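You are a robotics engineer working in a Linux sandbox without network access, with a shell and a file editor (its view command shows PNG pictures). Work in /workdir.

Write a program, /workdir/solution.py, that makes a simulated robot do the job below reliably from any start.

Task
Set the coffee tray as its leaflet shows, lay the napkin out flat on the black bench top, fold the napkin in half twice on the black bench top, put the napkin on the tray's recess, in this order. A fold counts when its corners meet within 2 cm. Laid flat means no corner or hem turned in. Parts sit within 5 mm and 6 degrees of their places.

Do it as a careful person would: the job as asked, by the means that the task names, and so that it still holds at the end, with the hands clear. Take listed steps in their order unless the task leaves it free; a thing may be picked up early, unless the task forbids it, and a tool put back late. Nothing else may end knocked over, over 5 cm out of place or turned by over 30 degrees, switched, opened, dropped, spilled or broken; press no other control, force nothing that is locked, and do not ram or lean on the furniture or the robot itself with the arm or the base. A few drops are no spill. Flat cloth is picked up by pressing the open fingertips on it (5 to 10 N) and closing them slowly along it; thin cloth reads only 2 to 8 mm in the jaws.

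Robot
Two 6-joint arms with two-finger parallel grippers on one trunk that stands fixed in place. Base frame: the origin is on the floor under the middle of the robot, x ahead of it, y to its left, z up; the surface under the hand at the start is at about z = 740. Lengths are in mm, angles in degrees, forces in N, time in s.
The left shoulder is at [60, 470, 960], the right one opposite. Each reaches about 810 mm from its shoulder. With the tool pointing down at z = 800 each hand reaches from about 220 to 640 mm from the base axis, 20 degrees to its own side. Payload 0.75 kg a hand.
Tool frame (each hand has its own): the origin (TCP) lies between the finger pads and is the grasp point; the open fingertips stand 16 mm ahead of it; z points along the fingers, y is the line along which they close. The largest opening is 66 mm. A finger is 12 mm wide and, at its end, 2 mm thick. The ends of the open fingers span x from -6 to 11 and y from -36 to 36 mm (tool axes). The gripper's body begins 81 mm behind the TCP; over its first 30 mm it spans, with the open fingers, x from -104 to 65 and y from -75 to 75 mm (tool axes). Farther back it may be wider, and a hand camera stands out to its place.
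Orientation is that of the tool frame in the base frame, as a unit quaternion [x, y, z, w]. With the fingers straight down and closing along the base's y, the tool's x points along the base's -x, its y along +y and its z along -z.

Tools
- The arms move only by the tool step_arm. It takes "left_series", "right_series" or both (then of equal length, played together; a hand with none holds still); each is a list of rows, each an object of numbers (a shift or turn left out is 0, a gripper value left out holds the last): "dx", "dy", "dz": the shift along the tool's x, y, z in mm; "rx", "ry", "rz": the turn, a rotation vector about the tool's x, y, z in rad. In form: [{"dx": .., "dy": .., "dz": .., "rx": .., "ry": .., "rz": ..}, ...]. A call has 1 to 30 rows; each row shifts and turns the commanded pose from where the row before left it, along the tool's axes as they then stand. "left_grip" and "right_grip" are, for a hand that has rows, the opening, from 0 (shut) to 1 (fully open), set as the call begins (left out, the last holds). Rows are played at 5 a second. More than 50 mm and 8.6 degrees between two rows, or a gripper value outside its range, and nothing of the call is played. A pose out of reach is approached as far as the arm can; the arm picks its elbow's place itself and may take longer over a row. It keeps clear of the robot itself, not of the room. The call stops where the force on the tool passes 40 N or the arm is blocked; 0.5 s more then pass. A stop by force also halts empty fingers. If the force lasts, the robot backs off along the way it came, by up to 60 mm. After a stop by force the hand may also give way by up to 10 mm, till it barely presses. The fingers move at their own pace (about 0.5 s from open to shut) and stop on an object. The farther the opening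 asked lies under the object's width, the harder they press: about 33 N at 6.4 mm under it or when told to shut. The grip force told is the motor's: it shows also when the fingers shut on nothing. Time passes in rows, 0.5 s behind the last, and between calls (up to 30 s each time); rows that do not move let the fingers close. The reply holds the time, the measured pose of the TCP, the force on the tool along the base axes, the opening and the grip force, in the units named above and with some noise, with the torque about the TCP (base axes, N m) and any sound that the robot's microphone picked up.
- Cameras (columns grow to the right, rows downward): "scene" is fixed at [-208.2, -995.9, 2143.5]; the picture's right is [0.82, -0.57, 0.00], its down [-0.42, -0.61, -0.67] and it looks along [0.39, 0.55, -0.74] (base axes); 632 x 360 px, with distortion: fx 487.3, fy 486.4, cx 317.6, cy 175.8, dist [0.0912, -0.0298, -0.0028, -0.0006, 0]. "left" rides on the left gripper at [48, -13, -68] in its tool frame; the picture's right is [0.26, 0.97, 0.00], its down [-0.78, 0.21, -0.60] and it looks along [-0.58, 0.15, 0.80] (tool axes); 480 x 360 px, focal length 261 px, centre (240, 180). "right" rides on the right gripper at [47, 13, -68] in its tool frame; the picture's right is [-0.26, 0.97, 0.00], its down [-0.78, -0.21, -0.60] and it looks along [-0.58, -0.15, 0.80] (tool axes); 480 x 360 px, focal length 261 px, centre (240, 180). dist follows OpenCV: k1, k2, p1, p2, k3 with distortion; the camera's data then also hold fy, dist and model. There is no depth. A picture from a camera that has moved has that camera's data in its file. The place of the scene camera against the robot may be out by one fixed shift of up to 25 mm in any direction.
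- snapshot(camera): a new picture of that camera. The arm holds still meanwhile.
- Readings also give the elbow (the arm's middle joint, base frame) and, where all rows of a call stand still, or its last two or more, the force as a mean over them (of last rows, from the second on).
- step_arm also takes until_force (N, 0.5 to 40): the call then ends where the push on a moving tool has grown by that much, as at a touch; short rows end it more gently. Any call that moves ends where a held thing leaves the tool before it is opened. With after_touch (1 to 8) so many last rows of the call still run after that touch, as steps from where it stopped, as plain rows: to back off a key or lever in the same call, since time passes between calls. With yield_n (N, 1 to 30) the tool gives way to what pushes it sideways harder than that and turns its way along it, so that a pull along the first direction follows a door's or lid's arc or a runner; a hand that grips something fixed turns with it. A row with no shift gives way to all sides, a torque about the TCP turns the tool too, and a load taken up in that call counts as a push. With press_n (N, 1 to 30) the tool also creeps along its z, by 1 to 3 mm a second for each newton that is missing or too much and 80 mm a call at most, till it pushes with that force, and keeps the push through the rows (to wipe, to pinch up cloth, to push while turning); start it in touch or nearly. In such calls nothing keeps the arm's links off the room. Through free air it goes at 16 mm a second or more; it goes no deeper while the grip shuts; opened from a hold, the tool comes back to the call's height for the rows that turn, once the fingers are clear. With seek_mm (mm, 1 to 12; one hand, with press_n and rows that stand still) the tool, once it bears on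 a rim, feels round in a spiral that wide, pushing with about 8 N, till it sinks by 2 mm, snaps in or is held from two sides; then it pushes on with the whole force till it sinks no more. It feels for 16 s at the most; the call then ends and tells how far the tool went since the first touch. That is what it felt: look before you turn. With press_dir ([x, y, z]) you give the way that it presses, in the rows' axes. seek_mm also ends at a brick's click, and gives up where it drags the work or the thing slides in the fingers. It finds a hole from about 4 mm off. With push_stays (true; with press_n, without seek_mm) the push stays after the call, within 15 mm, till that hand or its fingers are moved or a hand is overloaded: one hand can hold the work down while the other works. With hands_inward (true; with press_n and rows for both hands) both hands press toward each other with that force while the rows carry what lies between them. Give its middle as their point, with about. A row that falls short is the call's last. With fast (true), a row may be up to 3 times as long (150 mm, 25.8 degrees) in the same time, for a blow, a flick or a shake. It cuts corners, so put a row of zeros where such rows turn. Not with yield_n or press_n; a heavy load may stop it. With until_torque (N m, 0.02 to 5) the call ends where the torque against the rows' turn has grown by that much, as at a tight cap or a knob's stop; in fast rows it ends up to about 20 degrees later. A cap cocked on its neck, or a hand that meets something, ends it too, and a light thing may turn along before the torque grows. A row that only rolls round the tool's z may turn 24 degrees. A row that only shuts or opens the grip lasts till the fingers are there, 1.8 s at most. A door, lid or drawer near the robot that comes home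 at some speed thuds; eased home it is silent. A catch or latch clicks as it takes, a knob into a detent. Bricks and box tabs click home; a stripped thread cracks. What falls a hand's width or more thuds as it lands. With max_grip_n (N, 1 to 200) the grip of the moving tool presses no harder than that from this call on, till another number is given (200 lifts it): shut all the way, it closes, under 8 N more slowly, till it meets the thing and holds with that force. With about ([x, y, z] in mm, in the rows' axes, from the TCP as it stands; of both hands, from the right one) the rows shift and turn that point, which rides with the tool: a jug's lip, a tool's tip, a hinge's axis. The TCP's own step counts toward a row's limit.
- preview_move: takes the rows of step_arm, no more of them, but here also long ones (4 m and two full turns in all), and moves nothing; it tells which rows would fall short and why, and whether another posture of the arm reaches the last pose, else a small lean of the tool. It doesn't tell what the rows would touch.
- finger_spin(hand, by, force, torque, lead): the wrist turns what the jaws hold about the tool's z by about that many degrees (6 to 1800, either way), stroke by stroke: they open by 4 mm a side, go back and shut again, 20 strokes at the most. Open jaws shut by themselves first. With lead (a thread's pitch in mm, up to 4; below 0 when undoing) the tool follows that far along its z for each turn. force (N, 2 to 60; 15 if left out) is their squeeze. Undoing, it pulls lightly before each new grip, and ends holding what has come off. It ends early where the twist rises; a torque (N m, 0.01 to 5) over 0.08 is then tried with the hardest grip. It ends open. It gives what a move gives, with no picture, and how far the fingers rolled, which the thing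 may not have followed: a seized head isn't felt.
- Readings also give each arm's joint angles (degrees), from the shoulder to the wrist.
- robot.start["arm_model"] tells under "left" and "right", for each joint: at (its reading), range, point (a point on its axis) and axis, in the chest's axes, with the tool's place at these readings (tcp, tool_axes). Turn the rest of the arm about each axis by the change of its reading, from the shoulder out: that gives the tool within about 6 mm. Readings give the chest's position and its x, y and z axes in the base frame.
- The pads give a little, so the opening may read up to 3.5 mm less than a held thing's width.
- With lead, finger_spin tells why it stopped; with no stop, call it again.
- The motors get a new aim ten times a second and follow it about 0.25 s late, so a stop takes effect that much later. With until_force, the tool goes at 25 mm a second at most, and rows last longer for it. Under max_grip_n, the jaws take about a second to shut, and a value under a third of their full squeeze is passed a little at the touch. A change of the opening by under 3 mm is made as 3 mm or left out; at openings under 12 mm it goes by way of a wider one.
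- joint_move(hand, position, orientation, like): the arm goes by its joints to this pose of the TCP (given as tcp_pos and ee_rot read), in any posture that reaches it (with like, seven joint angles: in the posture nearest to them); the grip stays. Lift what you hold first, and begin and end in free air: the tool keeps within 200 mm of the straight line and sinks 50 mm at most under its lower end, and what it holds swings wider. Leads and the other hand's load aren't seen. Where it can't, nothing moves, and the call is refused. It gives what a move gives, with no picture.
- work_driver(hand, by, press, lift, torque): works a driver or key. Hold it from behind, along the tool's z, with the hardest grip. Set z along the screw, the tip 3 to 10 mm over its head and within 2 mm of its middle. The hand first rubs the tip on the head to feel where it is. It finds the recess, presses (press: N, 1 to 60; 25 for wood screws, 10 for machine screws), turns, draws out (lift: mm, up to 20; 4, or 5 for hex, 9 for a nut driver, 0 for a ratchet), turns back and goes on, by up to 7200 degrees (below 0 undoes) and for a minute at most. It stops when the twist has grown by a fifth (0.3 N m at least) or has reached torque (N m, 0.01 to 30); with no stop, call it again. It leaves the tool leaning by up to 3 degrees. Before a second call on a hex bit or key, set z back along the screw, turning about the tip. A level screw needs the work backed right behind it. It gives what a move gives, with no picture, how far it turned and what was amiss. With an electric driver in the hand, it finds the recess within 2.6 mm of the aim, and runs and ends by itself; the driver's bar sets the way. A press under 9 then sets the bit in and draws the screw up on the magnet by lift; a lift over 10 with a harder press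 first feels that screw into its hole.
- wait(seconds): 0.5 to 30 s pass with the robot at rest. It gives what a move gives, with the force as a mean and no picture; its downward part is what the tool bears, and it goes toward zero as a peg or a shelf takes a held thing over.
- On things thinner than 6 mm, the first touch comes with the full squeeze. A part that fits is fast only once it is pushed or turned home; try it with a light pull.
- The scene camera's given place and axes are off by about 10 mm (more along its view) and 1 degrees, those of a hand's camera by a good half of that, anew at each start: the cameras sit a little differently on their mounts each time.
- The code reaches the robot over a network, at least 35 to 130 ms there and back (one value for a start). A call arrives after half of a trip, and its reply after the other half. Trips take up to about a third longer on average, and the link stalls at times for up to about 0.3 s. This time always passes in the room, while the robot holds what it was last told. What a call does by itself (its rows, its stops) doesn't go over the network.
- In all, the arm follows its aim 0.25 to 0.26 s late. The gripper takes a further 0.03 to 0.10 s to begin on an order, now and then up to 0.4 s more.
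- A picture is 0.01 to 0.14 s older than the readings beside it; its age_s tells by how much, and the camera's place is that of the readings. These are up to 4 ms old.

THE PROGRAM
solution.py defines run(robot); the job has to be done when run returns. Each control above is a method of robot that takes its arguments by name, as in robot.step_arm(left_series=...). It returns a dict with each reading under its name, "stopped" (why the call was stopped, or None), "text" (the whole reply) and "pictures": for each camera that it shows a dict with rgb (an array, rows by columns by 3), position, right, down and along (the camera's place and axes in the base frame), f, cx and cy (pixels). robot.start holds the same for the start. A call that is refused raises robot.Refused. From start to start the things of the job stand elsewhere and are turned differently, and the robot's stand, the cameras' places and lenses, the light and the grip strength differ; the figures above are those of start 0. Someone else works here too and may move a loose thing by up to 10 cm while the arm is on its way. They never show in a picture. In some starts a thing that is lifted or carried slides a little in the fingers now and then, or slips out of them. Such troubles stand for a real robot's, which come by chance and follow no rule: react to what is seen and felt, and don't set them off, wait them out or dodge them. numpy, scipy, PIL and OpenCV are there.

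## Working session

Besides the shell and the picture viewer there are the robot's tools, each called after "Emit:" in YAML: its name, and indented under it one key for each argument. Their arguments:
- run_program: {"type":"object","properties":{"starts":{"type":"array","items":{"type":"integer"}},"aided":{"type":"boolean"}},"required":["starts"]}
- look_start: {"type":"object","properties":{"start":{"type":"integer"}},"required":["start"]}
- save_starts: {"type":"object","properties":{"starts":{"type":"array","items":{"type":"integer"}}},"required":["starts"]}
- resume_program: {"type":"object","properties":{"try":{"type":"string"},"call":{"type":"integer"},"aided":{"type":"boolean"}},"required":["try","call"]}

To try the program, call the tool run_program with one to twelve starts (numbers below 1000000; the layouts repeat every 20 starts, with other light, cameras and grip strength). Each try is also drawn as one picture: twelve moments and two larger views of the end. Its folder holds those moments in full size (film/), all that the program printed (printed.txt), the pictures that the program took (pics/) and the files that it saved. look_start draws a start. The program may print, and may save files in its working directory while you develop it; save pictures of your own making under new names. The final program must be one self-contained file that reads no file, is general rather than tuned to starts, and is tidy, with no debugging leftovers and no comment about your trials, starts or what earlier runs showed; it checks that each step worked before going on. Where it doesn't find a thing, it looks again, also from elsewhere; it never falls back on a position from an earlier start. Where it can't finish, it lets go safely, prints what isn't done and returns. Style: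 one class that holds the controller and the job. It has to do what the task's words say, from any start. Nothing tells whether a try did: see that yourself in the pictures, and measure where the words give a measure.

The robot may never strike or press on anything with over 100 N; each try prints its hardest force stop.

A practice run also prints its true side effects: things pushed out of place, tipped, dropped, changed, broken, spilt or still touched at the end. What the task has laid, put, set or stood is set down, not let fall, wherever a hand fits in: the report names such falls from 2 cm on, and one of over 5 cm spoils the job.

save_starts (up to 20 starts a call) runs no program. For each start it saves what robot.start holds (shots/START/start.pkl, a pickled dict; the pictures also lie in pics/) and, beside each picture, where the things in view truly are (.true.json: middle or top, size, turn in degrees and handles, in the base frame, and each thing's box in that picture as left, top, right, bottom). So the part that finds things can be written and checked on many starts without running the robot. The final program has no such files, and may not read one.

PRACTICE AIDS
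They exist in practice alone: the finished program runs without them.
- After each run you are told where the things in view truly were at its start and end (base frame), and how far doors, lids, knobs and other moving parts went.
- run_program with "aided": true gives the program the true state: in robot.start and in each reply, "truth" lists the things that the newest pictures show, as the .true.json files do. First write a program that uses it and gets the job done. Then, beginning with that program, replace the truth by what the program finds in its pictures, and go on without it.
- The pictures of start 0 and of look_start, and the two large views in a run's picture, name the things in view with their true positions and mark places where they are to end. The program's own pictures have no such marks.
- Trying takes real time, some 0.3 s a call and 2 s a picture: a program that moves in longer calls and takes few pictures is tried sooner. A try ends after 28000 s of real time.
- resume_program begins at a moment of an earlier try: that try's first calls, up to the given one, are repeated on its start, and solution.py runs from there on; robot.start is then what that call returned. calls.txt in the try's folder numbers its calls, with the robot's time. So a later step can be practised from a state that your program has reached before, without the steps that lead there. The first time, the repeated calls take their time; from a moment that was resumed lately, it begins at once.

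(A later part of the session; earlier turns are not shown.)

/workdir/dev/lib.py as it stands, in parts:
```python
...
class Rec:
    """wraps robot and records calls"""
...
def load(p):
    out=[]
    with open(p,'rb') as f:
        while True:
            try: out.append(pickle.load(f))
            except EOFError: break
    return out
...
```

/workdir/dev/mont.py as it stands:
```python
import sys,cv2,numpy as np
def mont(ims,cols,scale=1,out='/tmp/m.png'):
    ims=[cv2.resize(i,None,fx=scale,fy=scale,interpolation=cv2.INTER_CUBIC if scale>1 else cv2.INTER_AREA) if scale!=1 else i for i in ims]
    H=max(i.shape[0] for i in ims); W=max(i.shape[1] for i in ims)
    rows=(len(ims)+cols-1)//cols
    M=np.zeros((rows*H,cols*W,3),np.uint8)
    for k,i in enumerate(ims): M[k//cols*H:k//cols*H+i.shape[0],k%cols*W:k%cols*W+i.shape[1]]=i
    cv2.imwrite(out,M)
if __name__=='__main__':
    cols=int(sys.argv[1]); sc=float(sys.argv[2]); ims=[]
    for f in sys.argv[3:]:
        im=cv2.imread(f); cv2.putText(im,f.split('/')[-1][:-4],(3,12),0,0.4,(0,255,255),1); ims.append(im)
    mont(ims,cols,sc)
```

View /tmp/m.png

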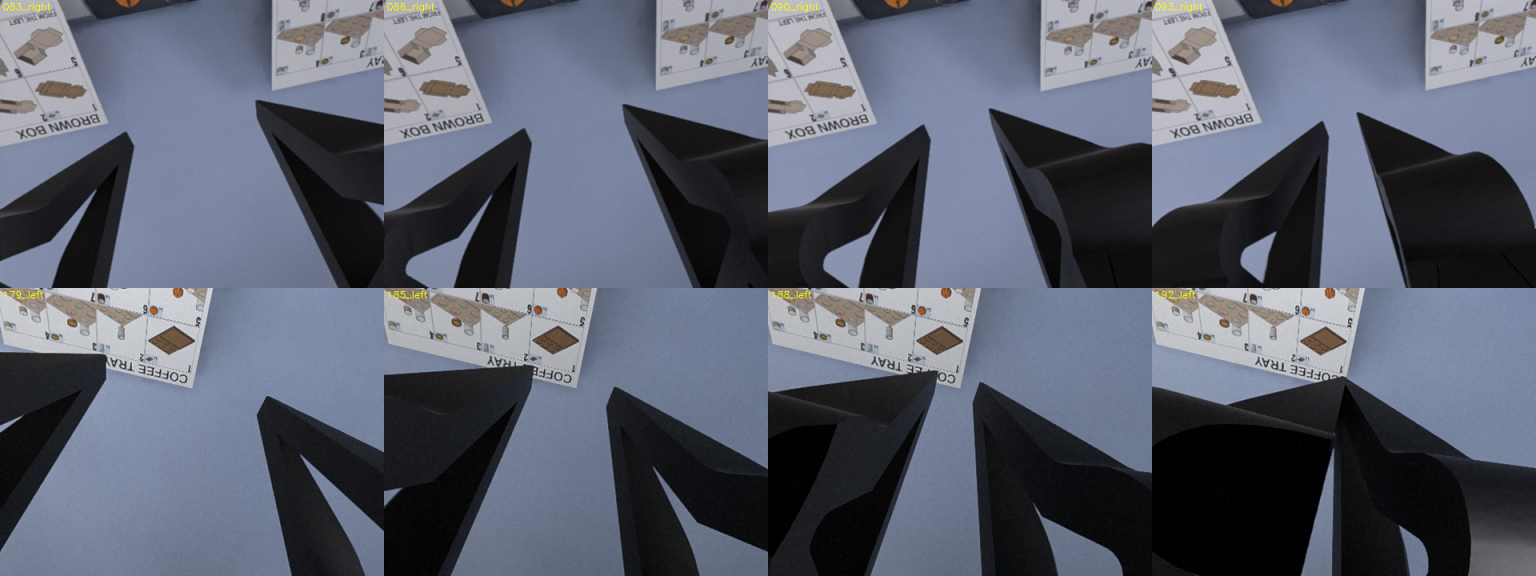

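```bash
cd /workdir
mkdir -p src; cat > src/00_head.py <<'EOF'
"""Sets the coffee tray, then spreads the napkin, folds it twice and lays it in the tray's recess.

Lengths are in mm and angles in degrees.  Poses are (position, rotation matrix) in the base frame.
The tray doubles as a calibration target: every picture of it refines a model of each arm's errors.
"""
from types import SimpleNamespace as Record

import cv2
import numpy as np
from scipy import ndimage
from scipy.spatial.transform import Rotation

UP = np.array([0.0, 0.0, 1.0])
SIDE = {"left": -1, "right": 1}

# Arm: link lengths, joint limits kept a little inside the true ones, and friction dead bands.
UPPER_ARM, ELBOW_OFFSET, FOREARM, HAND = 300.0, 60.0, 300.0, 200.0
JOINT_LOW = np.array([-100.0, -60.0, 27.0, -150.0, 12.0, -168.0])
JOINT_HIGH = np.array([100.0, 66.0, 160.0, 150.0, 120.0, 168.0])
OPENING, TIP = 66.0, 16.0

# Spread of the arm errors: joint offsets, base shift, base lean, camera shift, camera turn, sag.
ERROR_SPREAD = np.array([0.7, 0.7, 1.0, 2.5, 2.0, 2.0, 5, 5, 3, 0.35, 0.35, 5, 5, 5, 0.8, 0.8, 0.8, 0.06, 0.15, 0.4])
SAG = np.array([0.1, 0.25, 0.5])
ERRORS = {"left": np.arange(20), "right": np.arange(20, 40)}
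TRAY_POSE = np.arange(40, 43)

# Tray, in its own frame: u points from the recess to the seats, v to the left.
BENCH_Z, RECESS_Z, PLATE_Z, RIM_Z = 740.0, 748.0, 755.0, 758.0
TRAY_HALF = np.array([172.0, 115.0])
PLATE_U, RECESS_U = 26.0, -69.0
SEATS = {"glass": (132.5, 72.8, 21.1), "dish": (132.5, 0.0, 25.6), "pumpkin": (132.5, -72.8, 23.1),
         "pot": (61.7, 72.8, 25.4), "jug": (61.7, 0.0, 19.6), "saucer": (61.7, -72.8, 27.4)}

EOF
cat > src/05_helpers.py <<'EOF'

def turn(axis, degrees):
    """Rotation matrix about the x, y or z axis."""
    c, s = np.cos(np.radians(degrees)), np.sin(np.radians(degrees))
    if axis == "x":
        return np.array([[1, 0, 0], [0, c, -s], [0, s, c]])
    if axis == "y":
        return np.array([[c, 0, s], [0, 1, 0], [-s, 0, c]])
    return np.array([[c, -s, 0], [s, c, 0], [0, 0, 1]])


def spin(vector):
    """Rotation matrix of a rotation vector in degrees."""
    return cv2.Rodrigues(np.radians(np.asarray(vector, float)))[0]


def spin_vector(matrix):
    return np.degrees(Rotation.from_matrix(matrix).as_rotvec())


def tool_axes(heading, tilt=0.0):
    """Tool orientation whose camera looks toward `heading`; a positive tilt leans the fingers that way."""
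    return turn("z", heading) @ turn("y", 180.0 - tilt)


def wrap(degrees, period=360.0):
    return (degrees + period / 2) % period - period / 2


def bearing(vector):
    return np.degrees(np.arctan2(vector[1], vector[0]))


def direction(degrees):
    """Level unit vector (or vectors) at the given bearing."""
    a = np.radians(degrees)
    return np.stack([np.cos(a), np.sin(a), np.zeros_like(a)], -1)


def length(vectors):
    return np.linalg.norm(vectors, axis=-1)


def unit(vectors):
    return vectors / np.maximum(length(vectors), 1e-9)[..., None]


def at_height(point, z):
    return np.array([point[0], point[1], z], float)


def sample(image, pixels, outside=0.0):
    """Bilinear samples of an image at an array of (column, row) positions."""
    flat = np.clip(pixels, -1e4, 1e4).reshape(-1, pixels.shape[-2], 2).astype(np.float32)
    values = cv2.remap(image, flat, None, cv2.INTER_LINEAR, borderValue=(outside,) * 4)
    return values.reshape(pixels.shape[:-1] + image.shape[2:])


class CoffeeTrayJob:
    """Controller of the two arms, and the job that it does."""

    class Trouble(Exception):
        """A step that cannot be finished."""

    def __init__(self, robot):
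        self.robot = robot
        self.reading, self.gap, self.command, self.mount = {}, {}, {}, {}
        self.note(robot.start)
        for hand in SIDE:
            position, axes = self.command[hand] = self.reading[hand]
            eye, eye_axes = self.given_pose(robot.start["pictures"][hand])
            self.mount[hand] = axes.T @ (eye - position), axes.T @ eye_axes
        self.estimate = np.zeros(43)
        self.covariance = np.diag(np.r_[ERROR_SPREAD, ERROR_SPREAD, 25, 25, 4] ** 2)
        self.parts = {}
        self.held = {hand: None for hand in SIDE}

EOF
cat > src/10_arm.py <<'EOF'
    # ---------------------------------------------------------------- kinematics

    @staticmethod
    def shoulder(hand):
        return np.array([60.0, -470.0 * SIDE[hand], 960.0])

    def forward(self, hand, q):
        """Tool pose of the ideal arm."""
        side = SIDE[hand]
        axes = turn("z", side * q[0]) @ turn("y", q[1])
        position = self.shoulder(hand) + axes @ [ELBOW_OFFSET, 0.0, UPPER_ARM]
        axes = axes @ turn("y", q[2])
        position = position + FOREARM * axes[:, 2]
        axes = axes @ turn("z", side * q[3]) @ turn("y", q[4]) @ turn("z", side * q[5])
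        return position + HAND * axes[:, 2], axes

    def inverse(self, hand, position, axes):
        """Joint angles of the ideal arm, elbow up; a pose out of reach gives the stretched arm."""
        side, upper = SIDE[hand], np.hypot(ELBOW_OFFSET, UPPER_ARM)
        wrist = position - HAND * axes[:, 2] - self.shoulder(hand)
        bend = np.arccos(np.clip((wrist @ wrist - upper ** 2 - FOREARM ** 2) / (2 * upper * FOREARM), -1, 1))
        crook = np.arctan2(ELBOW_OFFSET, UPPER_ARM)
        lean = np.arctan2(np.hypot(*wrist[:2]), wrist[2])
        lean -= np.arctan2(FOREARM * np.sin(bend), upper + FOREARM * np.cos(bend))
        swing = np.arctan2(wrist[1], wrist[0])
        m = (turn("z", np.degrees(swing)) @ turn("y", np.degrees(lean + bend))).T @ axes
        return np.degrees([side * swing, lean - crook, bend + crook, side * np.arctan2(m[1, 2], m[0, 2]),
                           np.arccos(np.clip(m[2, 2], -1, 1)), side * np.arctan2(m[2, 1], -m[2, 0])])

    @staticmethod
    def weight_torques(q):
        """Rough torques of the arm's own weight at shoulder, elbow and wrist, in N m."""
        upper, fore, tool = np.sin(np.radians([q[1] + 11.3, q[1] + q[2], q[1] + q[2] + q[4]]))
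        wrist = 0.65 * tool + 0.12
        elbow = 3.6 * fore + wrist
        return np.array([6.2 * upper + elbow, elbow, wrist])

    def joint_errors(self, q, errors):
        offsets = errors[:6].copy()
        offsets[[1, 2, 4]] += (SAG + errors[17:20]) * (self.weight_torques(q) - [7.5, 3.6, 0.3])
        return offsets

    def true_pose(self, hand, q, errors=None):
        """Where the tool really is when the joints read q."""
        errors = self.estimate[ERRORS[hand]] if errors is None else errors
        position, axes = self.forward(hand, q + self.joint_errors(q, errors))
        lean, base = spin([errors[9], errors[10], 0.0]), self.shoulder(hand)
        return base + errors[6:9] + lean @ (position - base), lean @ axes

    def joints_for(self, hand, position, axes):
        """The joint readings at which the tool really has this pose."""
        errors = self.estimate[ERRORS[hand]]
        lean, base = spin([errors[9], errors[10], 0.0]), self.shoulder(hand)
        q = self.inverse(hand, base + lean.T @ (position - base - errors[6:9]), lean.T @ axes)
        return q - self.joint_errors(q, errors)

    def reaches(self, hand, position, axes, margin=0.0):
        q = self.joints_for(hand, position, axes)
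        return bool(np.all(q > JOINT_LOW + margin) and np.all(q < JOINT_HIGH - margin))

    def joints(self, hand):
        return self.inverse(hand, *self.reading[hand])

    def pose(self, hand):
        return self.true_pose(hand, self.joints(hand))

    def camera_on_tool(self, hand, errors=None):
        errors = self.estimate[ERRORS[hand]] if errors is None else errors
        return self.mount[hand][0] + errors[11:14], spin(errors[14:17]) @ self.mount[hand][1]

    # ---------------------------------------------------------------- motion

    def note(self, reply):
        for hand in SIDE:
            axes = Rotation.from_quat(reply[hand + "_ee_rot"]).as_matrix()
            self.reading[hand] = np.array(reply[hand + "_tcp_pos"], float), axes
            self.gap[hand] = reply[hand + "_finger_gap"]
        self.reply = reply

    def dead_band(self, q):
        """Middle and half width of the range in which a joint's command may lie off its angle at rest."""
        shoulder, elbow, wrist = self.weight_torques(q)
        return (np.array([0.0, -0.155 * shoulder, -0.11 * elbow, 0.0, -0.5 * wrist, 0.0]),
                np.array([0.17, 0.1 * shoulder, 0.17 * elbow, 0.4, 0.42, 0.45]))

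    def play(self, hand, aims, gap=None, step=40.0, **options):
        """Sends the arm through these commanded joint angles; tells whether it got through unstopped."""
        rows, poses = [], []
        position, axes = self.command[hand]
        for q in aims:
            goal, goal_axes = self.forward(hand, q)
            rotation = spin_vector(axes.T @ goal_axes)
            count = int(max(1, np.ceil(length(goal - position) / step), np.ceil(length(rotation) / 8.4)))
            shift, rotation = (goal - position) / count, rotation / count
            for _ in range(count):
                values = np.r_[axes.T @ shift, np.radians(rotation)]
                rows.append(dict(zip(("dx", "dy", "dz", "rx", "ry", "rz"), values.tolist())))
                position, axes = position + shift, axes @ spin(rotation)
                poses.append((position, axes))
        if gap is not None:
            options[hand + "_grip"] = float(np.clip(gap / OPENING, 0, 1))
        for first in range(0, len(rows), 30):
            self.note(self.robot.step_arm(**{hand + "_series": rows[first:first + 30]}, **options))
            if self.reply["stopped"]:
                self.command[hand] = self.reading[hand]
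                return False
            self.command[hand] = poses[:first + 30][-1]
        return True

    def follow(self, hand, path, **options):
        """Moves through the joint angles of `path`, leading each joint by its friction."""
        aims, before = [], self.joints(hand)
        lead = self.inverse(hand, *self.command[hand]) - before
        middle, half = self.dead_band(before)
        drag = np.clip((lead - middle) / half, -1, 1)
        for q in path:
            middle, half = self.dead_band(q)
            drag = np.clip(drag + (q - before) / 0.12, -1, 1)
            aims.append(q + middle + half * drag)
            before = q
        return self.play(hand, aims, **options)

    def straight(self, hand, start, goal, step):
        """Joint angles along the straight line between two tool poses."""
        rotation = spin_vector(start[1].T @ goal[1])
        count = int(max(1, np.ceil(length(goal[0] - start[0]) / step), np.ceil(length(rotation) / 7.0)))
        return [self.joints_for(hand, start[0] + (goal[0] - start[0]) * t, start[1] @ spin(rotation * t))
                for t in np.arange(1, count + 1) / count]

    def sweep(self, hand, start, goal, step=38.0):
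        """Joint angles evenly spaced between two postures."""
        ways = [self.forward(hand, start + (goal - start) * t) for t in np.linspace(0, 1, 5)]
        travel = sum(length(b[0] - a[0]) for a, b in zip(ways, ways[1:]))
        turning = sum(length(spin_vector(a[1].T @ b[1])) for a, b in zip(ways, ways[1:]))
        count = int(max(1, np.ceil(travel / step), np.ceil(turning / 7.2)))
        return [start + (goal - start) * t for t in np.arange(1, count + 1) / count]

    def line_to(self, hand, position, axes=None, step=25.0, **options):
        start = self.pose(hand)
        goal = np.asarray(position, float), start[1] if axes is None else axes
        return self.follow(hand, self.straight(hand, start, goal, step), step=48.0, **options)

    def swing_to(self, hand, position, axes, **options):
        goal = self.joints_for(hand, np.asarray(position, float), axes)
        return self.follow(hand, self.sweep(hand, self.joints(hand), goal), step=48.0, **options)

    def set_gap(self, hand, gap, **options):
        return self.play(hand, [self.inverse(hand, *self.command[hand])], gap=gap, **options)

    def synchronise(self, hand):
        """Makes the commanded pose known, by commanding it outright where the arm stands."""
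        q = self.joints(hand)
        position, axes = self.forward(hand, q + self.dead_band(q)[0])
        try:
            self.note(self.robot.joint_move(hand=hand, position=position.tolist(), like=np.insert(q, 2, 0).tolist(),
                                            orientation=Rotation.from_matrix(axes).as_quat().tolist()))
            self.command[hand] = self.reading[hand] if self.reply["stopped"] else (position, axes)
        except self.robot.Refused:
            pass

    def settle(self, hand, position, axes, point=np.zeros(3), within=(0.6, 1.0, 0.7), tries=8):
        """Works a point of the tool onto its place against the joints' friction.

        `within` holds the level distance, the height and the angle that may remain.
        """
        goal, target = self.joints_for(hand, position, axes), position + axes @ point
        fine = np.array([0.03, 0.04, 0.06, 0.12, 0.1, 0.25])
        pushed = np.zeros(6)
        for _ in range(tries):
            now, now_axes = self.pose(hand)
            miss = now + now_axes @ point - target
            if np.all(np.array([length(miss[:2]), abs(miss[2]), length(spin_vector(axes.T @ now_axes))]) < within):
                return True
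            q = self.joints(hand)
            middle, half = self.dead_band(q)
            lead, error = self.inverse(hand, *self.command[hand]) - q - middle, goal - q
            way = np.sign(error) * (np.abs(error) > fine)
            going = np.maximum(way * lead, 0.6 * half) + 0.15 * half * (way == pushed)
            lead = np.where(way == 0, 0.8 * lead, error + way * np.minimum(going, 2.2 * half))
            pushed = way
            if not self.play(hand, [q + middle + lead]):
                return False
        return False

    def park(self, hand):
        self.swing_to(hand, [270.0, -440.0 * SIDE[hand], 1020.0], tool_axes(0))

EOF
cat > src/20_camera.py <<'EOF'
    # ---------------------------------------------------------------- pictures

    @staticmethod
    def given_pose(picture):
        axes = np.stack([picture["right"], picture["down"], picture["along"]], 1)
        return np.array(picture["position"], float), Rotation.from_matrix(axes).as_matrix()

    def make_view(self, camera, picture):
        eye, axes = self.given_pose(picture)
        rgb = cv2.GaussianBlur(np.asarray(picture["rgb"], np.float32), (0, 0), 0.7)
        view = Record(camera=camera, rgb=rgb, eye=eye, axes=axes, dist=picture.get("dist"),
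                      focal=np.array([picture["f"], picture.get("fy", picture["f"])]),
                      centre=np.array([picture["cx"], picture["cy"]]) - 0.5,
                      free=np.ones(rgb.shape[:2], np.float32))
        if camera in SIDE:
            tool = axes @ self.mount[camera][1].T
            view.q, view.gap = self.inverse(camera, eye - tool @ self.mount[camera][0], tool), self.gap[camera]
            view.jitter = np.zeros(6)
            self.place_view(view)
        return view

    def snap(self, camera):
        return self.make_view(camera, self.robot.snapshot(camera=camera)["pictures"][camera])

    def view_pose(self, view, errors, jitter):
        position, axes = self.true_pose(view.camera, view.q, errors)
        position, axes = position + jitter[:3], spin(jitter[3:]) @ axes
        eye, eye_axes = self.camera_on_tool(view.camera, errors)
        return (position, axes), (position + axes @ eye, axes @ eye_axes)

    def place_view(self, view):
        """Brings a hand camera's pose, and the mask of what its fingers leave free, up to the calibration."""
        view.tool, (view.eye, view.axes) = self.view_pose(view, self.estimate[ERRORS[view.camera]], view.jitter)
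        view.free = np.ones(view.rgb.shape[:2], np.float32)
        for piece in self.finger_pieces(view.gap):
            self.blank(view, view.free, view.tool[0] + piece @ view.tool[1].T)

    @staticmethod
    def project(view, points, pose=None):
        """Pixels of points; those behind the camera land far outside the picture."""
        eye, axes = pose or (view.eye, view.axes)
        local = (points - eye) @ axes
        xy = local[..., :2] / np.maximum(local[..., 2:], 1e-3)
        if view.dist is not None:
            k1, k2, p1, p2, k3 = view.dist
            x, y = xy[..., 0], xy[..., 1]
            r2 = np.minimum(x * x + y * y, 1.0)
            radial = 1 + r2 * (k1 + r2 * (k2 + r2 * k3))
            xy = np.stack([x * radial + 2 * p1 * x * y + p2 * (r2 + 2 * x * x),
                           y * radial + 2 * p2 * x * y + p1 * (r2 + 2 * y * y)], -1)
        return xy * view.focal + view.centre

    def blank(self, view, mask, points, grow=3):
        """Clears the convex outline of these points in a mask."""
        points = points[(points - view.eye) @ view.axes[:, 2] > 4]
        if len(points) > 2:
            hull = cv2.convexHull(np.clip(self.project(view, points), -5000, 5000).round().astype(np.int32))
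            cv2.fillConvexPoly(mask, hull, 0)
            if grow:
                cv2.polylines(mask, [hull], True, 0, 2 * grow)

    def from_above(self, view, image, grid, outside=0.0):
        """An image resampled at a grid of points in the room."""
        return sample(image, self.project(view, grid), outside)

    @staticmethod
    def level_grid(low, high, z, pitch):
        """Points of a level rectangle; the first index runs along x, the second along y."""
        x, y = np.meshgrid(np.arange(low[0], high[0], pitch), np.arange(low[1], high[1], pitch), indexing="ij")
        return np.stack([x, y, np.full(x.shape, z)], -1)

    def across(self, view, points, tangents, outward):
        """Pixels of points on an edge, and the edge's outward normals in the picture."""
        pixels = self.project(view, points)
        along = unit(self.project(view, points + 0.1 * tangents) - pixels)
        normals = along[:, ::-1] * [-1, 1]
        side = np.sum((self.project(view, points + 0.1 * outward) - pixels) * normals, 1)
        return pixels, normals * np.where(side < 0, -1, 1)[:, None]

    @staticmethod
    def profiles(image, free, pixels, normals, reach):
        """Slopes of an image per pixel along lines across an edge, the offsets, and where they are seen."""
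        offsets = np.arange(-np.ceil(reach) - 1, np.ceil(reach) + 1.1, 0.5)
        lines = pixels[:, None] + offsets[:, None] * normals[:, None]
        return np.gradient(sample(image, lines), 0.5, axis=1), offsets, sample(free, lines) > 0.99

    @staticmethod
    def peaks(response, offsets, seen, least):
        """Offset of the strongest response on each line, and whether it is a clear one."""
        response = np.where(ndimage.minimum_filter1d(seen, 3, axis=1, mode="constant"), response, -np.inf)
        best = np.clip(response.argmax(1), 1, len(offsets) - 2)
        a, b, c = (np.maximum(response[np.arange(len(best)), best + k], -1e3) for k in (-1, 0, 1))
        found = (b > least) & (a > -1e3) & (c > -1e3) & seen[:, len(offsets) // 2]
        return offsets[best] + 0.5 * np.clip(0.5 * (a - c) / np.minimum(a - 2 * b + c, -1e-6), -0.5, 0.5), found

    def aim(self, hand, target, distance, axes):
        """Tool position at which the hand's camera looks at a target from this distance."""
        eye, eye_axes = self.camera_on_tool(hand)
        return target - axes @ (eye + distance * eye_axes[:, 2])

EOF
cat > src/30_tray.py <<'EOF'
    # ---------------------------------------------------------------- tray and calibration

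    def on_tray(self, points, pose=None):
        """Base coordinates of points given in the tray's frame."""
        x, y, yaw = self.estimate[TRAY_POSE] if pose is None else pose
        return np.asarray(points, float) @ turn("z", yaw).T + [x, y, 0.0]

    def to_tray(self, points):
        x, y, yaw = self.estimate[TRAY_POSE]
        return (np.asarray(points, float) - [x, y, 0.0]) @ turn("z", yaw)

    @staticmethod
    def tray_edges(eye):
        """Points and outward normals of the tray's outline and seats, and which belong to the outline."""
        points, normals = [], []
        for axis, count in ((0, 32), (1, 48)):
            for sign in (-1, 1):
                side = np.zeros((count, 3))
                side[:, axis] = sign * TRAY_HALF[axis]
                side[:, 1 - axis] = np.linspace(-1, 1, count) * (TRAY_HALF[1 - axis] - 4)
                side[:, 2] = np.where(side[:, 0] > PLATE_U, PLATE_Z, RIM_Z)
                if sign * eye[axis] > TRAY_HALF[axis]:
                    side[:, 2] = BENCH_Z
                points.append(side)
                normals.append(np.tile(np.eye(3)[axis] * sign, (count, 1)))
        ring = direction(np.arange(0, 360, 11.25))
        for u, v, radius in SEATS.values():
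            points.append([u, v, PLATE_Z] + radius * ring)
            normals.append(ring)
        points = np.vstack(points)
        return points, np.vstack(normals), np.arange(len(points)) < 160

    @staticmethod
    def redness(rgb):
        return np.log((rgb[..., 0] + 8) / (rgb[..., 2] + 8))

    def find_tray(self, views):
        """Rough pose of the tray: an oak-coloured rectangle with the dark bench around it."""
        pitch = 5.0
        grid = self.level_grid((150, -600), (900, 600), PLATE_Z, pitch)
        oak, dark, seen = (np.zeros(grid.shape[:2], np.float32) for _ in range(3))
        for view in views:
            rgb, free = self.from_above(view, view.rgb, grid), self.from_above(view, view.free, grid)
            red, green = self.redness(rgb), np.log((rgb[..., 1] + 8) / (rgb[..., 2] + 8))
            oak += free * ((red > 0.18) & (red < 0.85) & (green > 0.3 * red) & (green < 0.8 * red))
            dark += free * ((red < 0.12) & (rgb.mean(2) < 120))
            seen += free
        oak, dark = oak / np.maximum(seen, 1), dark / np.maximum(seen, 1)
        best = -np.inf
        for yaw in range(-30, 31, 3):
            local = np.abs(self.level_grid((-225, -225), (226, 226), 0.0, pitch) @ turn("z", yaw))[..., :2]
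            outside = (local - TRAY_HALF).max(-1)
            inside, around = np.float32(outside < 0), np.float32((outside > 0) & (outside < 25))
            score = (cv2.filter2D(oak, -1, inside / inside.sum(), borderType=cv2.BORDER_CONSTANT)
                     + 0.5 * cv2.filter2D(dark - oak, -1, around / around.sum(), borderType=cv2.BORDER_CONSTANT))
            if score.max() > best:
                best, pose = score.max(), np.r_[grid[np.unravel_index(score.argmax(), score.shape)][:2], yaw]
        return pose if best > 0.75 else None

    def tray_free(self, view):
        """Mask of the picture without the fingers and the known parts."""
        free = view.free.copy()
        for part in self.parts.values():
            self.blank(view, free, self.part_hull(part, view))
        return free

    def calibrate(self, view, drift=0.15):
        """Refines the arm's errors and the tray's pose from one picture; tells whether the tray fitted.

        `drift` is how far the tray may have moved since the last picture.
        """
        hand, kept = view.camera, (self.estimate, view.jitter)
        used = np.r_[ERRORS[hand], TRAY_POSE, 43:49]
        prior, spread = np.r_[self.estimate, np.zeros(6)], np.zeros((49, 49))
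        spread[:43, :43] = self.covariance
        spread[40:, 40:] += np.diag(np.array([drift, drift, drift / 4, 0.3, 0.3, 0.4, 0.07, 0.07, 0.07]) ** 2)
        state, stiffness = prior.copy(), np.linalg.inv(spread)
        warmth, grey = view.rgb[..., 0] - view.rgb[..., 2], view.rgb.mean(2)

        def pixels_at(values, points, fingers):
            tool, camera = self.view_pose(view, values[:20], values[23:])
            world = np.vstack([self.on_tray(points, values[20:23]), tool[0] + fingers @ tool[1].T])
            return self.project(view, world, camera)

        def slopes(points, fingers, normals):
            base = pixels_at(state[used], points, fingers)
            moved = [pixels_at(state[used] + 0.01 * e, points, fingers) for e in np.eye(len(used))]
            return np.sum((np.array(moved) - base) * normals, 2).T / 0.01

        reach, information = None, stiffness
        for stage in range(9):
            free = self.tray_free(view)
            points, outward, outline = self.tray_edges(self.to_tray(view.eye))
            yaw = turn("z", self.estimate[42])
            pixels, normals = self.across(view, self.on_tray(points), np.cross(outward, UP) @ yaw.T, outward @ yaw.T)
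            shown = sample(free, pixels) > 0.99
            if shown.sum() < 25:
                break
            points, outline, pixels, normals = points[shown], outline[shown], pixels[shown], normals[shown]
            rows = slopes(points, np.zeros((0, 3)), normals)
            if reach is None:
                doubt = np.sqrt(np.einsum("ij,jk,ik->i", rows, spread[np.ix_(used, used)], rows))
                reach = np.clip(2.5 * np.median(doubt), 4.0, 45.0)
            slope, offsets, seen = self.profiles(np.dstack([-warmth, grey]), free, pixels, normals, reach)
            miss, found = self.peaks(np.where(outline[:, None], slope[..., 0], slope[..., 1]), offsets, seen, 3.0)
            found &= outline | (reach < 7)
            noise = np.where(points[:, 2] == BENCH_Z, 1.5, 0.6) * max(1.0, reach / 3)
            rows, wanted, noise = rows[found], miss[found], noise[found]
            tips, tip_normals, tip_miss = self.finger_misses(view, grey)
            if len(tips):
                rows = np.vstack([rows, slopes(np.zeros((0, 3)), tips, tip_normals)])
                wanted, noise = np.r_[wanted, tip_miss], np.r_[noise, np.full(len(tips), 3.0 * max(1.0, reach / 3))]
            change = np.zeros(49)
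            for _ in range(6):
                left = wanted - rows @ change[used]
                weight = 1 / (noise ** 2 + 2 * left ** 2)
                information, pull = stiffness.copy(), stiffness @ (prior - state)
                information[np.ix_(used, used)] += rows.T * weight @ rows
                pull[used] += rows.T * weight @ wanted
                change = np.linalg.solve(information, pull)
            state += change
            self.estimate, view.jitter = state[:43].copy(), state[43:].copy()
            self.place_view(view)
            if reach <= 2.5:
                fits = np.abs(left[:found.sum()]) < 0.9
                view.fit = fits.sum(), shown.sum(), (state - prior) @ stiffness @ (state - prior)
                if fits.sum() > max(20, 0.55 * shown.sum()) and view.fit[2] < 60:
                    self.covariance = np.linalg.inv(information)[:43, :43]
                    return True
                break
            reach = max(2.5, reach * 0.6)
        self.estimate, view.jitter = kept
        self.place_view(view)
        return False

    def finger_misses(self, view, grey):
        return np.zeros((0, 3)), np.zeros((0, 2)), np.zeros(0)

    @staticmethod
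    def finger_pieces(gap):
        pieces = []
        for side in (-1, 1):
            pieces.append(np.array([[x, side * (gap / 2 + y), z] for x, y, z in
                                    [(-5, -1, 18), (5, -1, 18), (-5, 4, 18), (5, 4, 18), (-32, -1, -62), (30, -1, -55), (-32, 30, -62), (30, 30, -55)]]))
        return pieces

    def survey_poses(self, hand):
        """Varied poses from which the hand's camera sees the tray."""
        target = self.on_tray([30.0, 0.0, PLATE_Z])
        outward = bearing(target - self.shoulder(hand))
        side = SIDE[hand]
        for swing, tilt, roll, distance in ((0, 0, 0, 320), (-35, 10, 0, 240), (35, 15, 0, 300), (0, 30, 100, 250),
                                            (0, 40, 160, 300), (0, 25, -100, 260), (0, -12, 0, 250)):
            for extra, back in ((0, 0), (8, 0), (8, 50), (16, 50), (16, 100), (24, 100), (24, 150)):
                axes = tool_axes(outward + side * swing, tilt + extra) @ turn("z", side * roll)
                position = self.aim(hand, target - back * direction(outward), distance, axes)
                if self.reaches(hand, position, axes, 3) and position[2] > 880:
                    yield position, axes
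                    break

    def locate_tray(self):
        """Finds the tray and calibrates both arms on it."""
        views = [self.make_view(hand, self.robot.start["pictures"][hand]) for hand in SIDE]
        for hand in SIDE:
            self.synchronise(hand)
            self.park(hand)
        pose = self.find_tray(views + [self.snap("scene")])
        for hand in SIDE:
            if pose is None:
                self.swing_to(hand, [330.0, -200.0 * SIDE[hand], 1060.0], tool_axes(35.0 * SIDE[hand]), gap=OPENING)
                views.append(self.snap(hand))
                self.park(hand)
                pose = self.find_tray(views)
        if pose is None:
            raise self.Trouble("the tray was not found")
        self.estimate[TRAY_POSE] = pose

    def calibrate_arm(self, hand):
        good = 0
        for position, axes in self.survey_poses(hand):
            self.swing_to(hand, position, axes, gap=OPENING)
            view = self.snap(hand)
            good += self.calibrate(view)
            self.log("calibrate", hand, view.q.round(), getattr(view, "fit", None), self.estimate[TRAY_POSE]) #DEV
        if good < 3:
            raise self.Trouble("the %s arm could not be calibrated on the tray" % hand)

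EOF
cat > src/80_dev.py <<'EOF'
    def log(self, *a): #DEV
        print("%6.1f #%d" % (self.reply.get("time_s", 0), getattr(self.robot, "n", 0)), *a, flush=True) #DEV

EOF
cat > dev/build.py <<'EOF'
"""build.py [experiment.py] : concatenates src into solution.py; with an experiment, appends it and records calls; 'final' strips #DEV lines"""
import sys,glob
src=''.join(open(f).read() for f in sorted(glob.glob('/workdir/src/*.py')))
arg=sys.argv[1] if len(sys.argv)>1 else None
open('/workdir/dev/job.py','w').write(src)
if arg=='final':
    open('/workdir/solution.py','w').write(''.join(l for l in src.splitlines(True) if '#DEV' not in l))
elif arg:
    pre="\nimport sys, time, pickle; sys.path.insert(0,'/workdir/dev')\nfrom lib import Rec\nnp.set_printoptions(precision=2,suppress=True,linewidth=200)\n"
    open('/workdir/solution.py','w').write(src+pre+open(arg).read())
EOF
mkdir -p exp; cat > exp/shape.py <<'EOF'
def run(robot):
    t0=time.time(); robot=Rec(robot); J=CoffeeTrayJob(robot)
    J.locate_tray(); print(J.estimate[TRAY_POSE])
    for h in ('left','right'): J.calibrate_arm(h); J.park(h)
    for h in SIDE: print(J.estimate[ERRORS[h]],'\n',np.sqrt(np.diag(J.covariance))[ERRORS[h]])
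    robot.note('cal',est=J.estimate,cov=J.covariance)
    for p,R in [((480,-200,900),tool_axes(30,10)),((485,-190,880),tool_axes(30,10)),((590,-100,860),tool_axes(38,30)),((590,-100,850),tool_axes(38,30)),((330,-330,900),tool_axes(-30,0)),((330,-330,880),tool_axes(-30,0))]:
        p=np.array(p,float); J.line_to('right',p,R); e=J.pose('right')[0]-p; n=robot.n; ok=J.settle('right',p,R); print(e,ok,robot.n-n,J.pose('right')[0]-p)
    J.swing_to('right',(450,-300,1050),tool_axes(20,0))
    J.swing_to('left',(290,110,1130),tool_axes(-60,50))
    for roll in range(-160,170,40):
        J.swing_to('right',(520,-130,1030),tool_axes(36,15)@turn('z',roll)); robot.note('shape'); J.snap('left')
    print('real',time.time()-t0)
EOF
python3 dev/build.py exp/shape.py
```

```text
(no output)
```

Emit:
run_program:
  starts: [3]

```text
start 3: the program ran to its end; ended at 115 s after 85 calls; force stops 0; side effects: none; picture: runs/011_start3/film.png
truly, at the start (base frame, mm): small water glass middle [720.0, -286.0, 776.0], turned -63.0 degrees; brass candle dish middle [595.0, -343.0, 746.0], turned 164.0 degrees; mini pumpkin middle [755.0, -382.0, 763.0], turned -146.0 degrees; red sugar pot middle [467.0, -345.0, 759.0], turned -162.0 degrees; little cream jug middle [367.0, -344.0, 766.0], turned -61.0 degrees; little saucer middle [387.0, -420.0, 748.0], turned -90.0 degrees; green coffee cup middle [287.0, -413.0, 765.0], turned -95.0 degrees; wooden sugar lid middle [465.0, -420.0, 753.0], turned -90.0 degrees; night light candle middle [578.0, -421.0, 751.0], turned 58.0 degrees; napkin middle [404.0, 101.0, 757.0], its own corners [[471.0, 205.0, 748.0], [407.0, 130.0, 741.0], [288.0, 36.0, 741.0], [438.0, 72.0, 760.0]], 24% lying open; black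 bench top top [545.0, -67.0, 740.0], turned 90.0 degrees; tray's recess top [391.0, -172.0, 748.0], turned -90.0 degrees; raffia spool middle [395.0, -535.0, 754.0], turned -90.0 degrees; pin frog middle [315.0, -535.0, 750.0], turned -90.0 degrees; stem tape middle [475.0, -535.0, 749.0], turned -90.0 degrees; oak coffee tray middle [460.0, -172.0, 749.0], turned -90.0 degrees
truly, at the end (base frame, mm): small water glass middle [720.0, -286.0, 776.0], turned -63.0 degrees; brass candle dish middle [595.0, -343.0, 746.0], turned 164.0 degrees; mini pumpkin middle [755.0, -382.0, 763.0], turned -146.0 degrees; red sugar pot middle [467.0, -345.0, 759.0], turned -162.0 degrees; little cream jug middle [367.0, -344.0, 766.0], turned -61.0 degrees; little saucer middle [387.0, -420.0, 748.0], turned -90.0 degrees; green coffee cup middle [287.0, -413.0, 765.0], turned -95.0 degrees; wooden sugar lid middle [465.0, -420.0, 753.0], turned -90.0 degrees; night light candle middle [578.0, -421.0, 751.0], turned 58.0 degrees; napkin middle [404.0, 101.0, 757.0], its own corners [[471.0, 205.0, 748.0], [407.0, 130.0, 741.0], [288.0, 36.0, 741.0], [438.0, 72.0, 760.0]], 24% lying open; black bench top top [545.0, -67.0, 740.0], turned 90.0 degrees; tray's recess top [391.0, -172.0, 748.0], turned -90.0 degrees; oak coffee tray middle [460.0, -172.0, 749.0], turned -90.0 degrees; tray leaflet middle [748.0, 96.0, 873.0], turned -90.0 degrees
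truly, parts that move: brown box inner wall turns from 90 (shut) to 0 (open) degrees: -0 at the start, -0 to -0 on the way, -0 at the end
[ 445. -130.    0.]
   9.8 #7 calibrate left [60. 40. 55. -1. 76.  4.] (np.int64(237), np.int64(259), np.float64(2.817019220814121)) [ 452.98 -165.33   -0.13]
  11.6 #9 calibrate left [ 45.  42.  60.  10.  69. -49.] (np.int64(190), np.int64(237), np.float64(6.597873436446231)) [ 458.63 -173.27   -0.96]
  16.3 #11 calibrate left [ 65.  53.  46. -10.  44. 114.] (np.int64(238), np.int64(249), np.float64(8.588914659629488)) [ 460.05 -173.28   -0.47]
  18.9 #13 calibrate left [ 56.  42.  55.  -2.  35. 162.] (np.int64(297), np.int64(300), np.float64(5.1746869996894125)) [ 461.32 -172.76   -0.33]
  27.6 #16 calibrate left [  44.   57.   36.    4.   64. -113.] (np.int64(252), np.int64(294), np.float64(5.3931329522412135)) [ 460.79 -173.39   -0.43]
  31.3 #18 calibrate left [59. 46. 53. -2. 79.  4.] (np.int64(259), np.int64(285), np.float64(1.168161217379392)) [ 461.58 -173.12   -0.35]
  37.0 #21 calibrate right [ 40.   9. 101.  -1.  70.   5.] (np.int64(245), np.int64(255), np.float64(1.266870170968555)) [ 465.76 -170.89   -0.08]
  39.1 #23 calibrate right [ 18.   8. 118.  15.  46. -61.] (np.int64(207), np.int64(262), np.float64(6.372703504290573)) [ 465.03 -170.52    0.  ]
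  43.8 #25 calibrate right [ 47.  18. 106. -14.  27. 122.] (np.int64(248), np.int64(258), np.float64(5.476602284240536)) [ 465.22 -171.22    0.01]
  46.3 #27 calibrate right [ 36.   9. 108.  -4.  24. 165.] (np.int64(253), np.int64(255), np.float64(2.854347034022012)) [ 464.5  -171.55   -0.05]
  51.8 #29 calibrate right [38. 35. 71.  0. 88.  3.] (np.int64(220), np.int64(224), np.float64(3.134192649595467)) [ 463.63 -172.41   -0.1 ]
[-0.21 -0.37 -0.87  0.89 -0.17  0.47 -1.14  0.95  0.13 -0.07  0.5  -8.18  4.44  5.81 -0.25  0.03 -0.05 -0.07 -0.04 -0.13] 
 [0.35 0.35 0.41 0.1  0.3  0.74 4.4  3.66 2.21 0.22 0.2  0.33 0.69 1.15 0.06 0.07 0.72 0.03 0.13 0.32]
[-0.38 -0.52  0.02  0.56 -0.78 -0.36  0.4   0.73 -0.1   0.16  0.4   8.66  3.51 -7.26  0.52  0.79  0.02 -0.06 -0.14  0.16] 
 [0.36 0.36 0.4  0.1  0.25 0.74 4.38 3.66 1.83 0.18 0.22 0.49 0.83 1.11 0.09 0.1  0.72 0.03 0.1  0.33]
[0.94 0.87 2.97] True 3 [ 0.07  0.02 -0.37]
[1.93 1.97 4.19] True 3 [0.54 0.13 0.95]
[1.73 3.78 1.86] False 8 [1.1  0.76 5.95]
[ 0.34 -0.33 -2.84] False 8 [0.93 0.36 1.14]
[-2.69  0.55 -2.28] True 4 [ 0.18 -0.3   0.32]
[-0.7   0.15 -1.23] True 3 [-0.32 -0.05 -0.73]
real 79.19990730285645
```

```bash
cd /workdir; head -12 runs/011_start3/printed.txt; python3 dev/mont.py 4 .8 $(ls runs/011_start3/pics/*_left.png | tail -9 | head -8)
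```

```text
[ 445. -130.    0.]
   9.8 #7 calibrate left [60. 40. 55. -1. 76.  4.] (np.int64(237), np.int64(259), np.float64(2.817019220814121)) [ 452.98 -165.33   -0.13]
  11.6 #9 calibrate left [ 45.  42.  60.  10.  69. -49.] (np.int64(190), np.int64(237), np.float64(6.597873436446231)) [ 458.63 -173.27   -0.96]
  16.3 #11 calibrate left [ 65.  53.  46. -10.  44. 114.] (np.int64(238), np.int64(249), np.float64(8.588914659629488)) [ 460.05 -173.28   -0.47]
  18.9 #13 calibrate left [ 56.  42.  55.  -2.  35. 162.] (np.int64(297), np.int64(300), np.float64(5.1746869996894125)) [ 461.32 -172.76   -0.33]
  27.6 #16 calibrate left [  44.   57.   36.    4.   64. -113.] (np.int64(252), np.int64(294), np.float64(5.3931329522412135)) [ 460.79 -173.39   -0.43]
  31.3 #18 calibrate left [59. 46. 53. -2. 79.  4.] (np.int64(259), np.int64(285), np.float64(1.168161217379392)) [ 461.58 -173.12   -0.35]
  37.0 #21 calibrate right [ 40.   9. 101.  -1.  70.   5.] (np.int64(245), np.int64(255), np.float64(1.266870170968555)) [ 465.76 -170.89   -0.08]
  39.1 #23 calibrate right [ 18.   8. 118.  15.  46. -61.] (np.int64(207), np.int64(262), np.float64(6.372703504290573)) [ 465.03 -170.52    0.  ]
  43.8 #25 calibrate right [ 47.  18. 106. -14.  27. 122.] (np.int64(248), np.int64(258), np.float64(5.476602284240536)) [ 465.22 -171.22    0.01]
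  46.3 #27 calibrate right [ 36.   9. 108.  -4.  24. 165.] (np.int64(253), np.int64(255), np.float64(2.854347034022012)) [ 464.5  -171.55   -0.05]
  51.8 #29 calibrate right [38. 35. 71.  0. 88.  3.] (np.int64(220), np.int64(224), np.float64(3.134192649595467)) [ 463.63 -172.41   -0.1 ]
```

View /tmp/m.png

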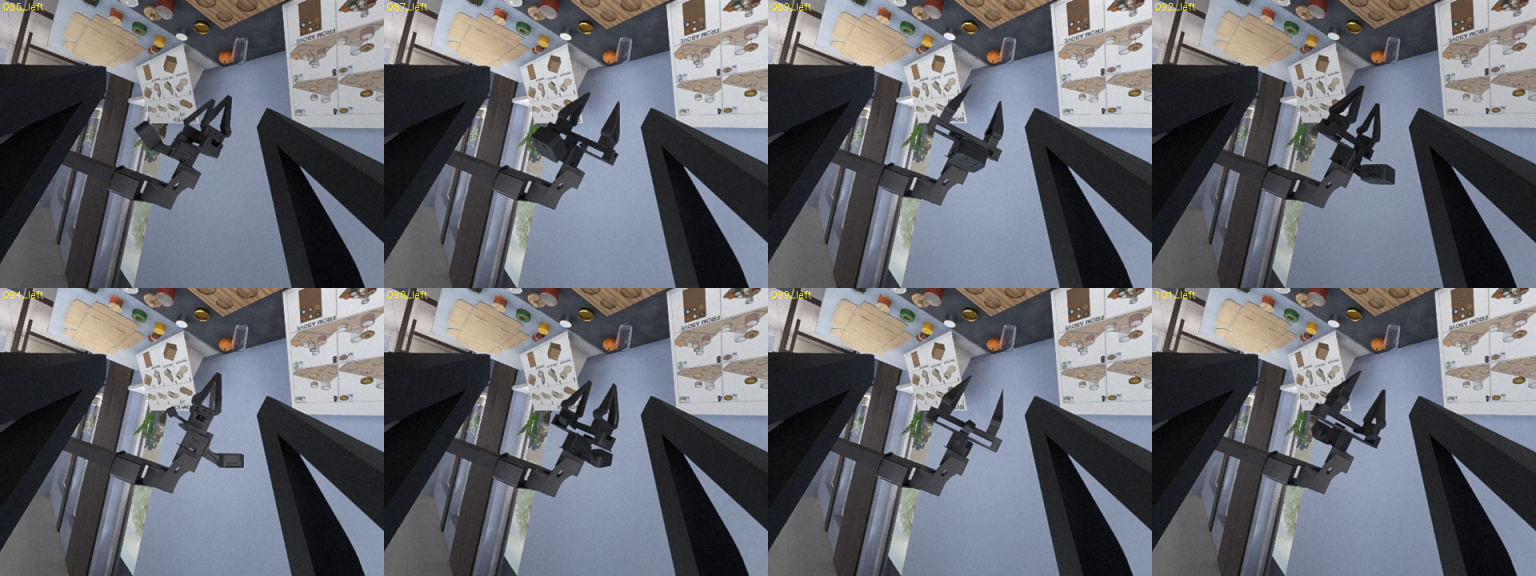

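```bash
cd /workdir/dev; cat > replay.py <<'EOF'
import sys; sys.path.insert(0,'/workdir/dev')
from lib import load, pickle
import job, numpy as np, cv2
from job import *
from mont import mont
np.set_printoptions(precision=2,suppress=True,linewidth=200)
class Fake:
    Refused=Exception
    def __init__(s,L): s.start=L[0][2]
def open_run(run):
    L=load(f'/workdir/runs/{run}/log.pkl'); J=CoffeeTrayJob(Fake(L)); return L,J
def views(L,J,setcal=True):
    """yields (index, call number, view, last note)"""
    note=None; n=0
    for i,(name,kw,r) in enumerate(L):
        if name=='note':
            note=kw
            if setcal and 'est' in kw: J.estimate=kw['est'].copy(); J.covariance=kw['cov'].copy()
            continue
        n+=name!='start'
        if 'left_tcp_pos' in r: J.note(r)
        if name=='snapshot':
            v=J.make_view(kw['camera'],r['pictures'][kw['camera']]); v.raw=r['pictures'][kw['camera']]['rgb']; v.truth=r.get('truth'); v.n=n
            yield i,n,v,note
def bgr(rgb): return np.clip(rgb,0,255).astype(np.uint8)[...,::-1].copy()
EOF
cat > /tmp/t.py <<'EOF'
import sys; sys.path.insert(0,'/workdir/dev')
from replay import *
L,J=open_run('011_start3'); ims=[];k=0
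for i,n,v,note in views(L,J):
    if note and note['tag']=='shape':
        p,R=J.pose('right'); d=R.T@(v.eye-p); print(k,d)
        if k in (0,2,4,6,8):
            ax=0 if abs(d[1])>abs(d[0]) else 1
            a,z=np.meshgrid(np.arange(-140,100,.6),np.arange(-220,30,.6)); P=np.zeros(a.shape+(3,)); P[...,ax]=a; P[...,2]=z
            im=bgr(sample(v.raw.astype(np.float32),J.project(v,p+P@R.T))*1.6)
            for g in range(-140,100,20): cv2.line(im,(int((g+140)/.6),0),(int((g+140)/.6),500),(0,160,0),1); cv2.putText(im,str(g),(int((g+140)/.6),10),0,.3,(0,255,255))
            for g in range(-220,30,20): cv2.line(im,(0,int((g+220)/.6)),(500,int((g+220)/.6)),(0,160,0),1); cv2.putText(im,str(g),(0,int((g+220)/.6)),0,.3,(0,255,255))
            ims.append(im)
        k+=1
mont(ims[:4],4,1.2)
EOF
python3 /tmp/t.py
```

```text
0 [-149.92 -372.46 -121.63]
1 [-356.61 -186.21 -116.18]
2 [-394.87   86.39 -128.03]
3 [-245.9   318.13 -117.36]
4 [  12.52  402.2  -127.86]
5 [ 269.67  296.86 -116.03]
6 [ 399.21   54.17 -121.97]
7 [ 340.4  -215.14 -121.09]
8 [ 122.6  -382.25 -122.13]
```

View /tmp/m.png

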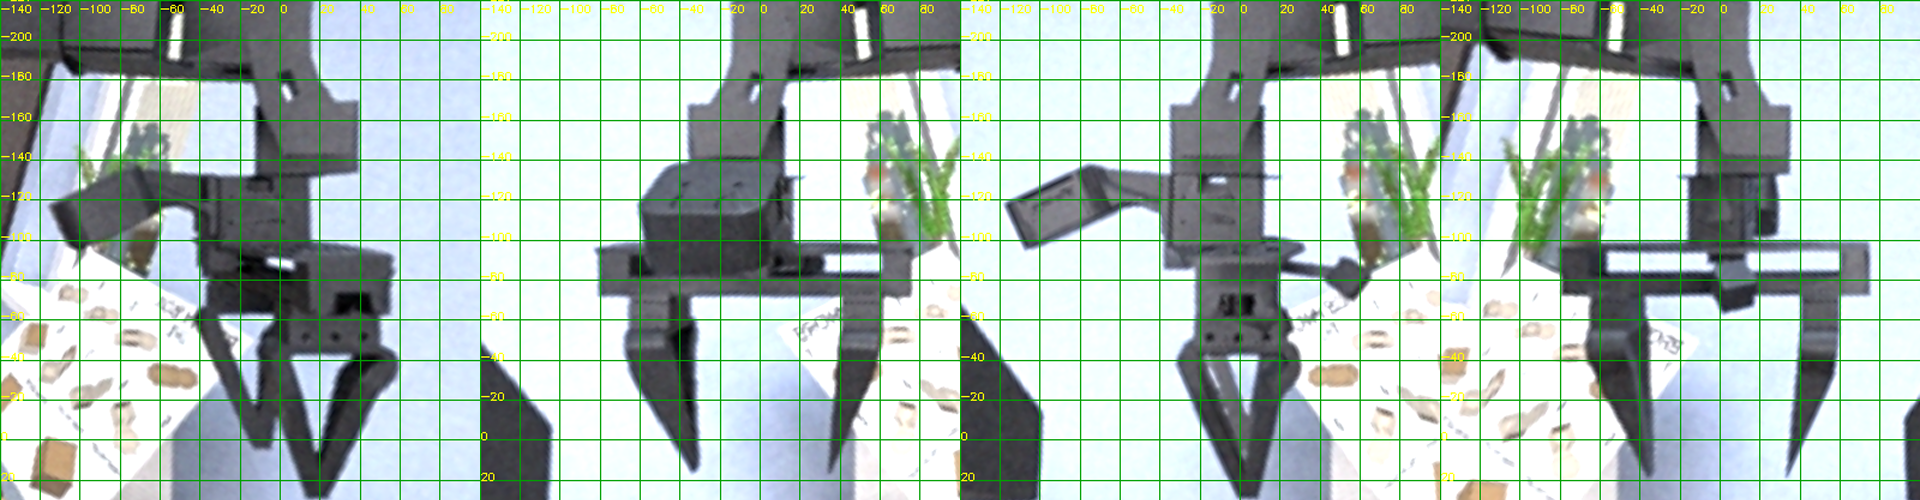

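```bash
cd /workdir
cd dev; cat > fing1.py <<'EOF'
from replay import *
out=[]
for run,ty in [('009_start0',-72),('009_start3',-172),('009_start6',-72)]:
    L,J=open_run(run); J.estimate[TRAY_POSE]=[460,ty,0]; ims={h:[] for h in SIDE}; ok=0
    for i,n,v,note in views(L,J):
        if v.camera in SIDE: ok+=J.calibrate(v); ims[v.camera].append(v.raw.mean(2))
    print(run,ok)
    for h in SIDE:
        print(J.estimate[ERRORS[h]][11:],np.sqrt(np.diag(J.covariance))[ERRORS[h]][11:],J.estimate[ERRORS[h]][5])
        out.append(dict(h=h,gap=66,img=np.mean(ims[h],0).astype(np.float32),cam=J.camera_on_tool(h),run=run))
L,J=open_run('010_start3')
for i,n,v,note in views(L,J):
    o=[o for o in out if o['run']=='009_start3' and o['h']==v.camera][0]
    out.append(dict(h=v.camera,gap=v.gap,img=v.raw.mean(2).astype(np.float32),cam=o['cam'],run='010')); print(v.gap,end=' ')
pickle.dump(out,open('/tmp/fing.pkl','wb'))
mont([cv2.cvtColor(np.clip(o['img'][60:260,100:400]*1.6,0,255).astype(np.uint8),cv2.COLOR_GRAY2BGR) for o in out[:4]],2,2.5)
EOF
python3 fing1.py
```

```text
009_start0 60
[-5.26  0.37 -1.59  0.78  0.33 -0.2  -0.09 -0.16 -0.74] [0.2  0.55 0.47 0.03 0.03 0.73 0.01 0.08 0.14] 1.3799471651649928
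[-4.8   1.83  6.67  0.56  0.08  0.18 -0.09 -0.2  -0.56] [0.23 0.56 0.39 0.03 0.02 0.73 0.01 0.06 0.11] 1.8992368981119119
009_start3 60
[-8.21  4.22  4.06 -0.26 -0.08  0.07 -0.08 -0.08 -0.55] [0.19 0.52 0.65 0.03 0.03 0.72 0.02 0.1  0.19] 0.7351192459150163
[ 7.88  3.16 -6.51  0.49  0.65 -0.12 -0.1  -0.17 -0.42] [0.24 0.71 0.49 0.03 0.02 0.71 0.01 0.06 0.13] -0.08017209217699821
009_start6 60
[ 0.15  3.29 -3.71  0.21  0.18 -0.13 -0.09 -0.27 -0.53] [0.17 0.63 0.53 0.02 0.03 0.73 0.01 0.08 0.14] 0.7296578029780716
[-0.5   4.41 -1.   -0.09  0.68 -0.02 -0.09 -0.23 -0.5 ] [0.24 0.61 0.36 0.03 0.02 0.73 0.01 0.05 0.11] -0.21965443326111678
66.0 49.9 33.0 16.9 0.0 65.7 66.0 49.9 33.0 16.9 0.0 66.0 
```

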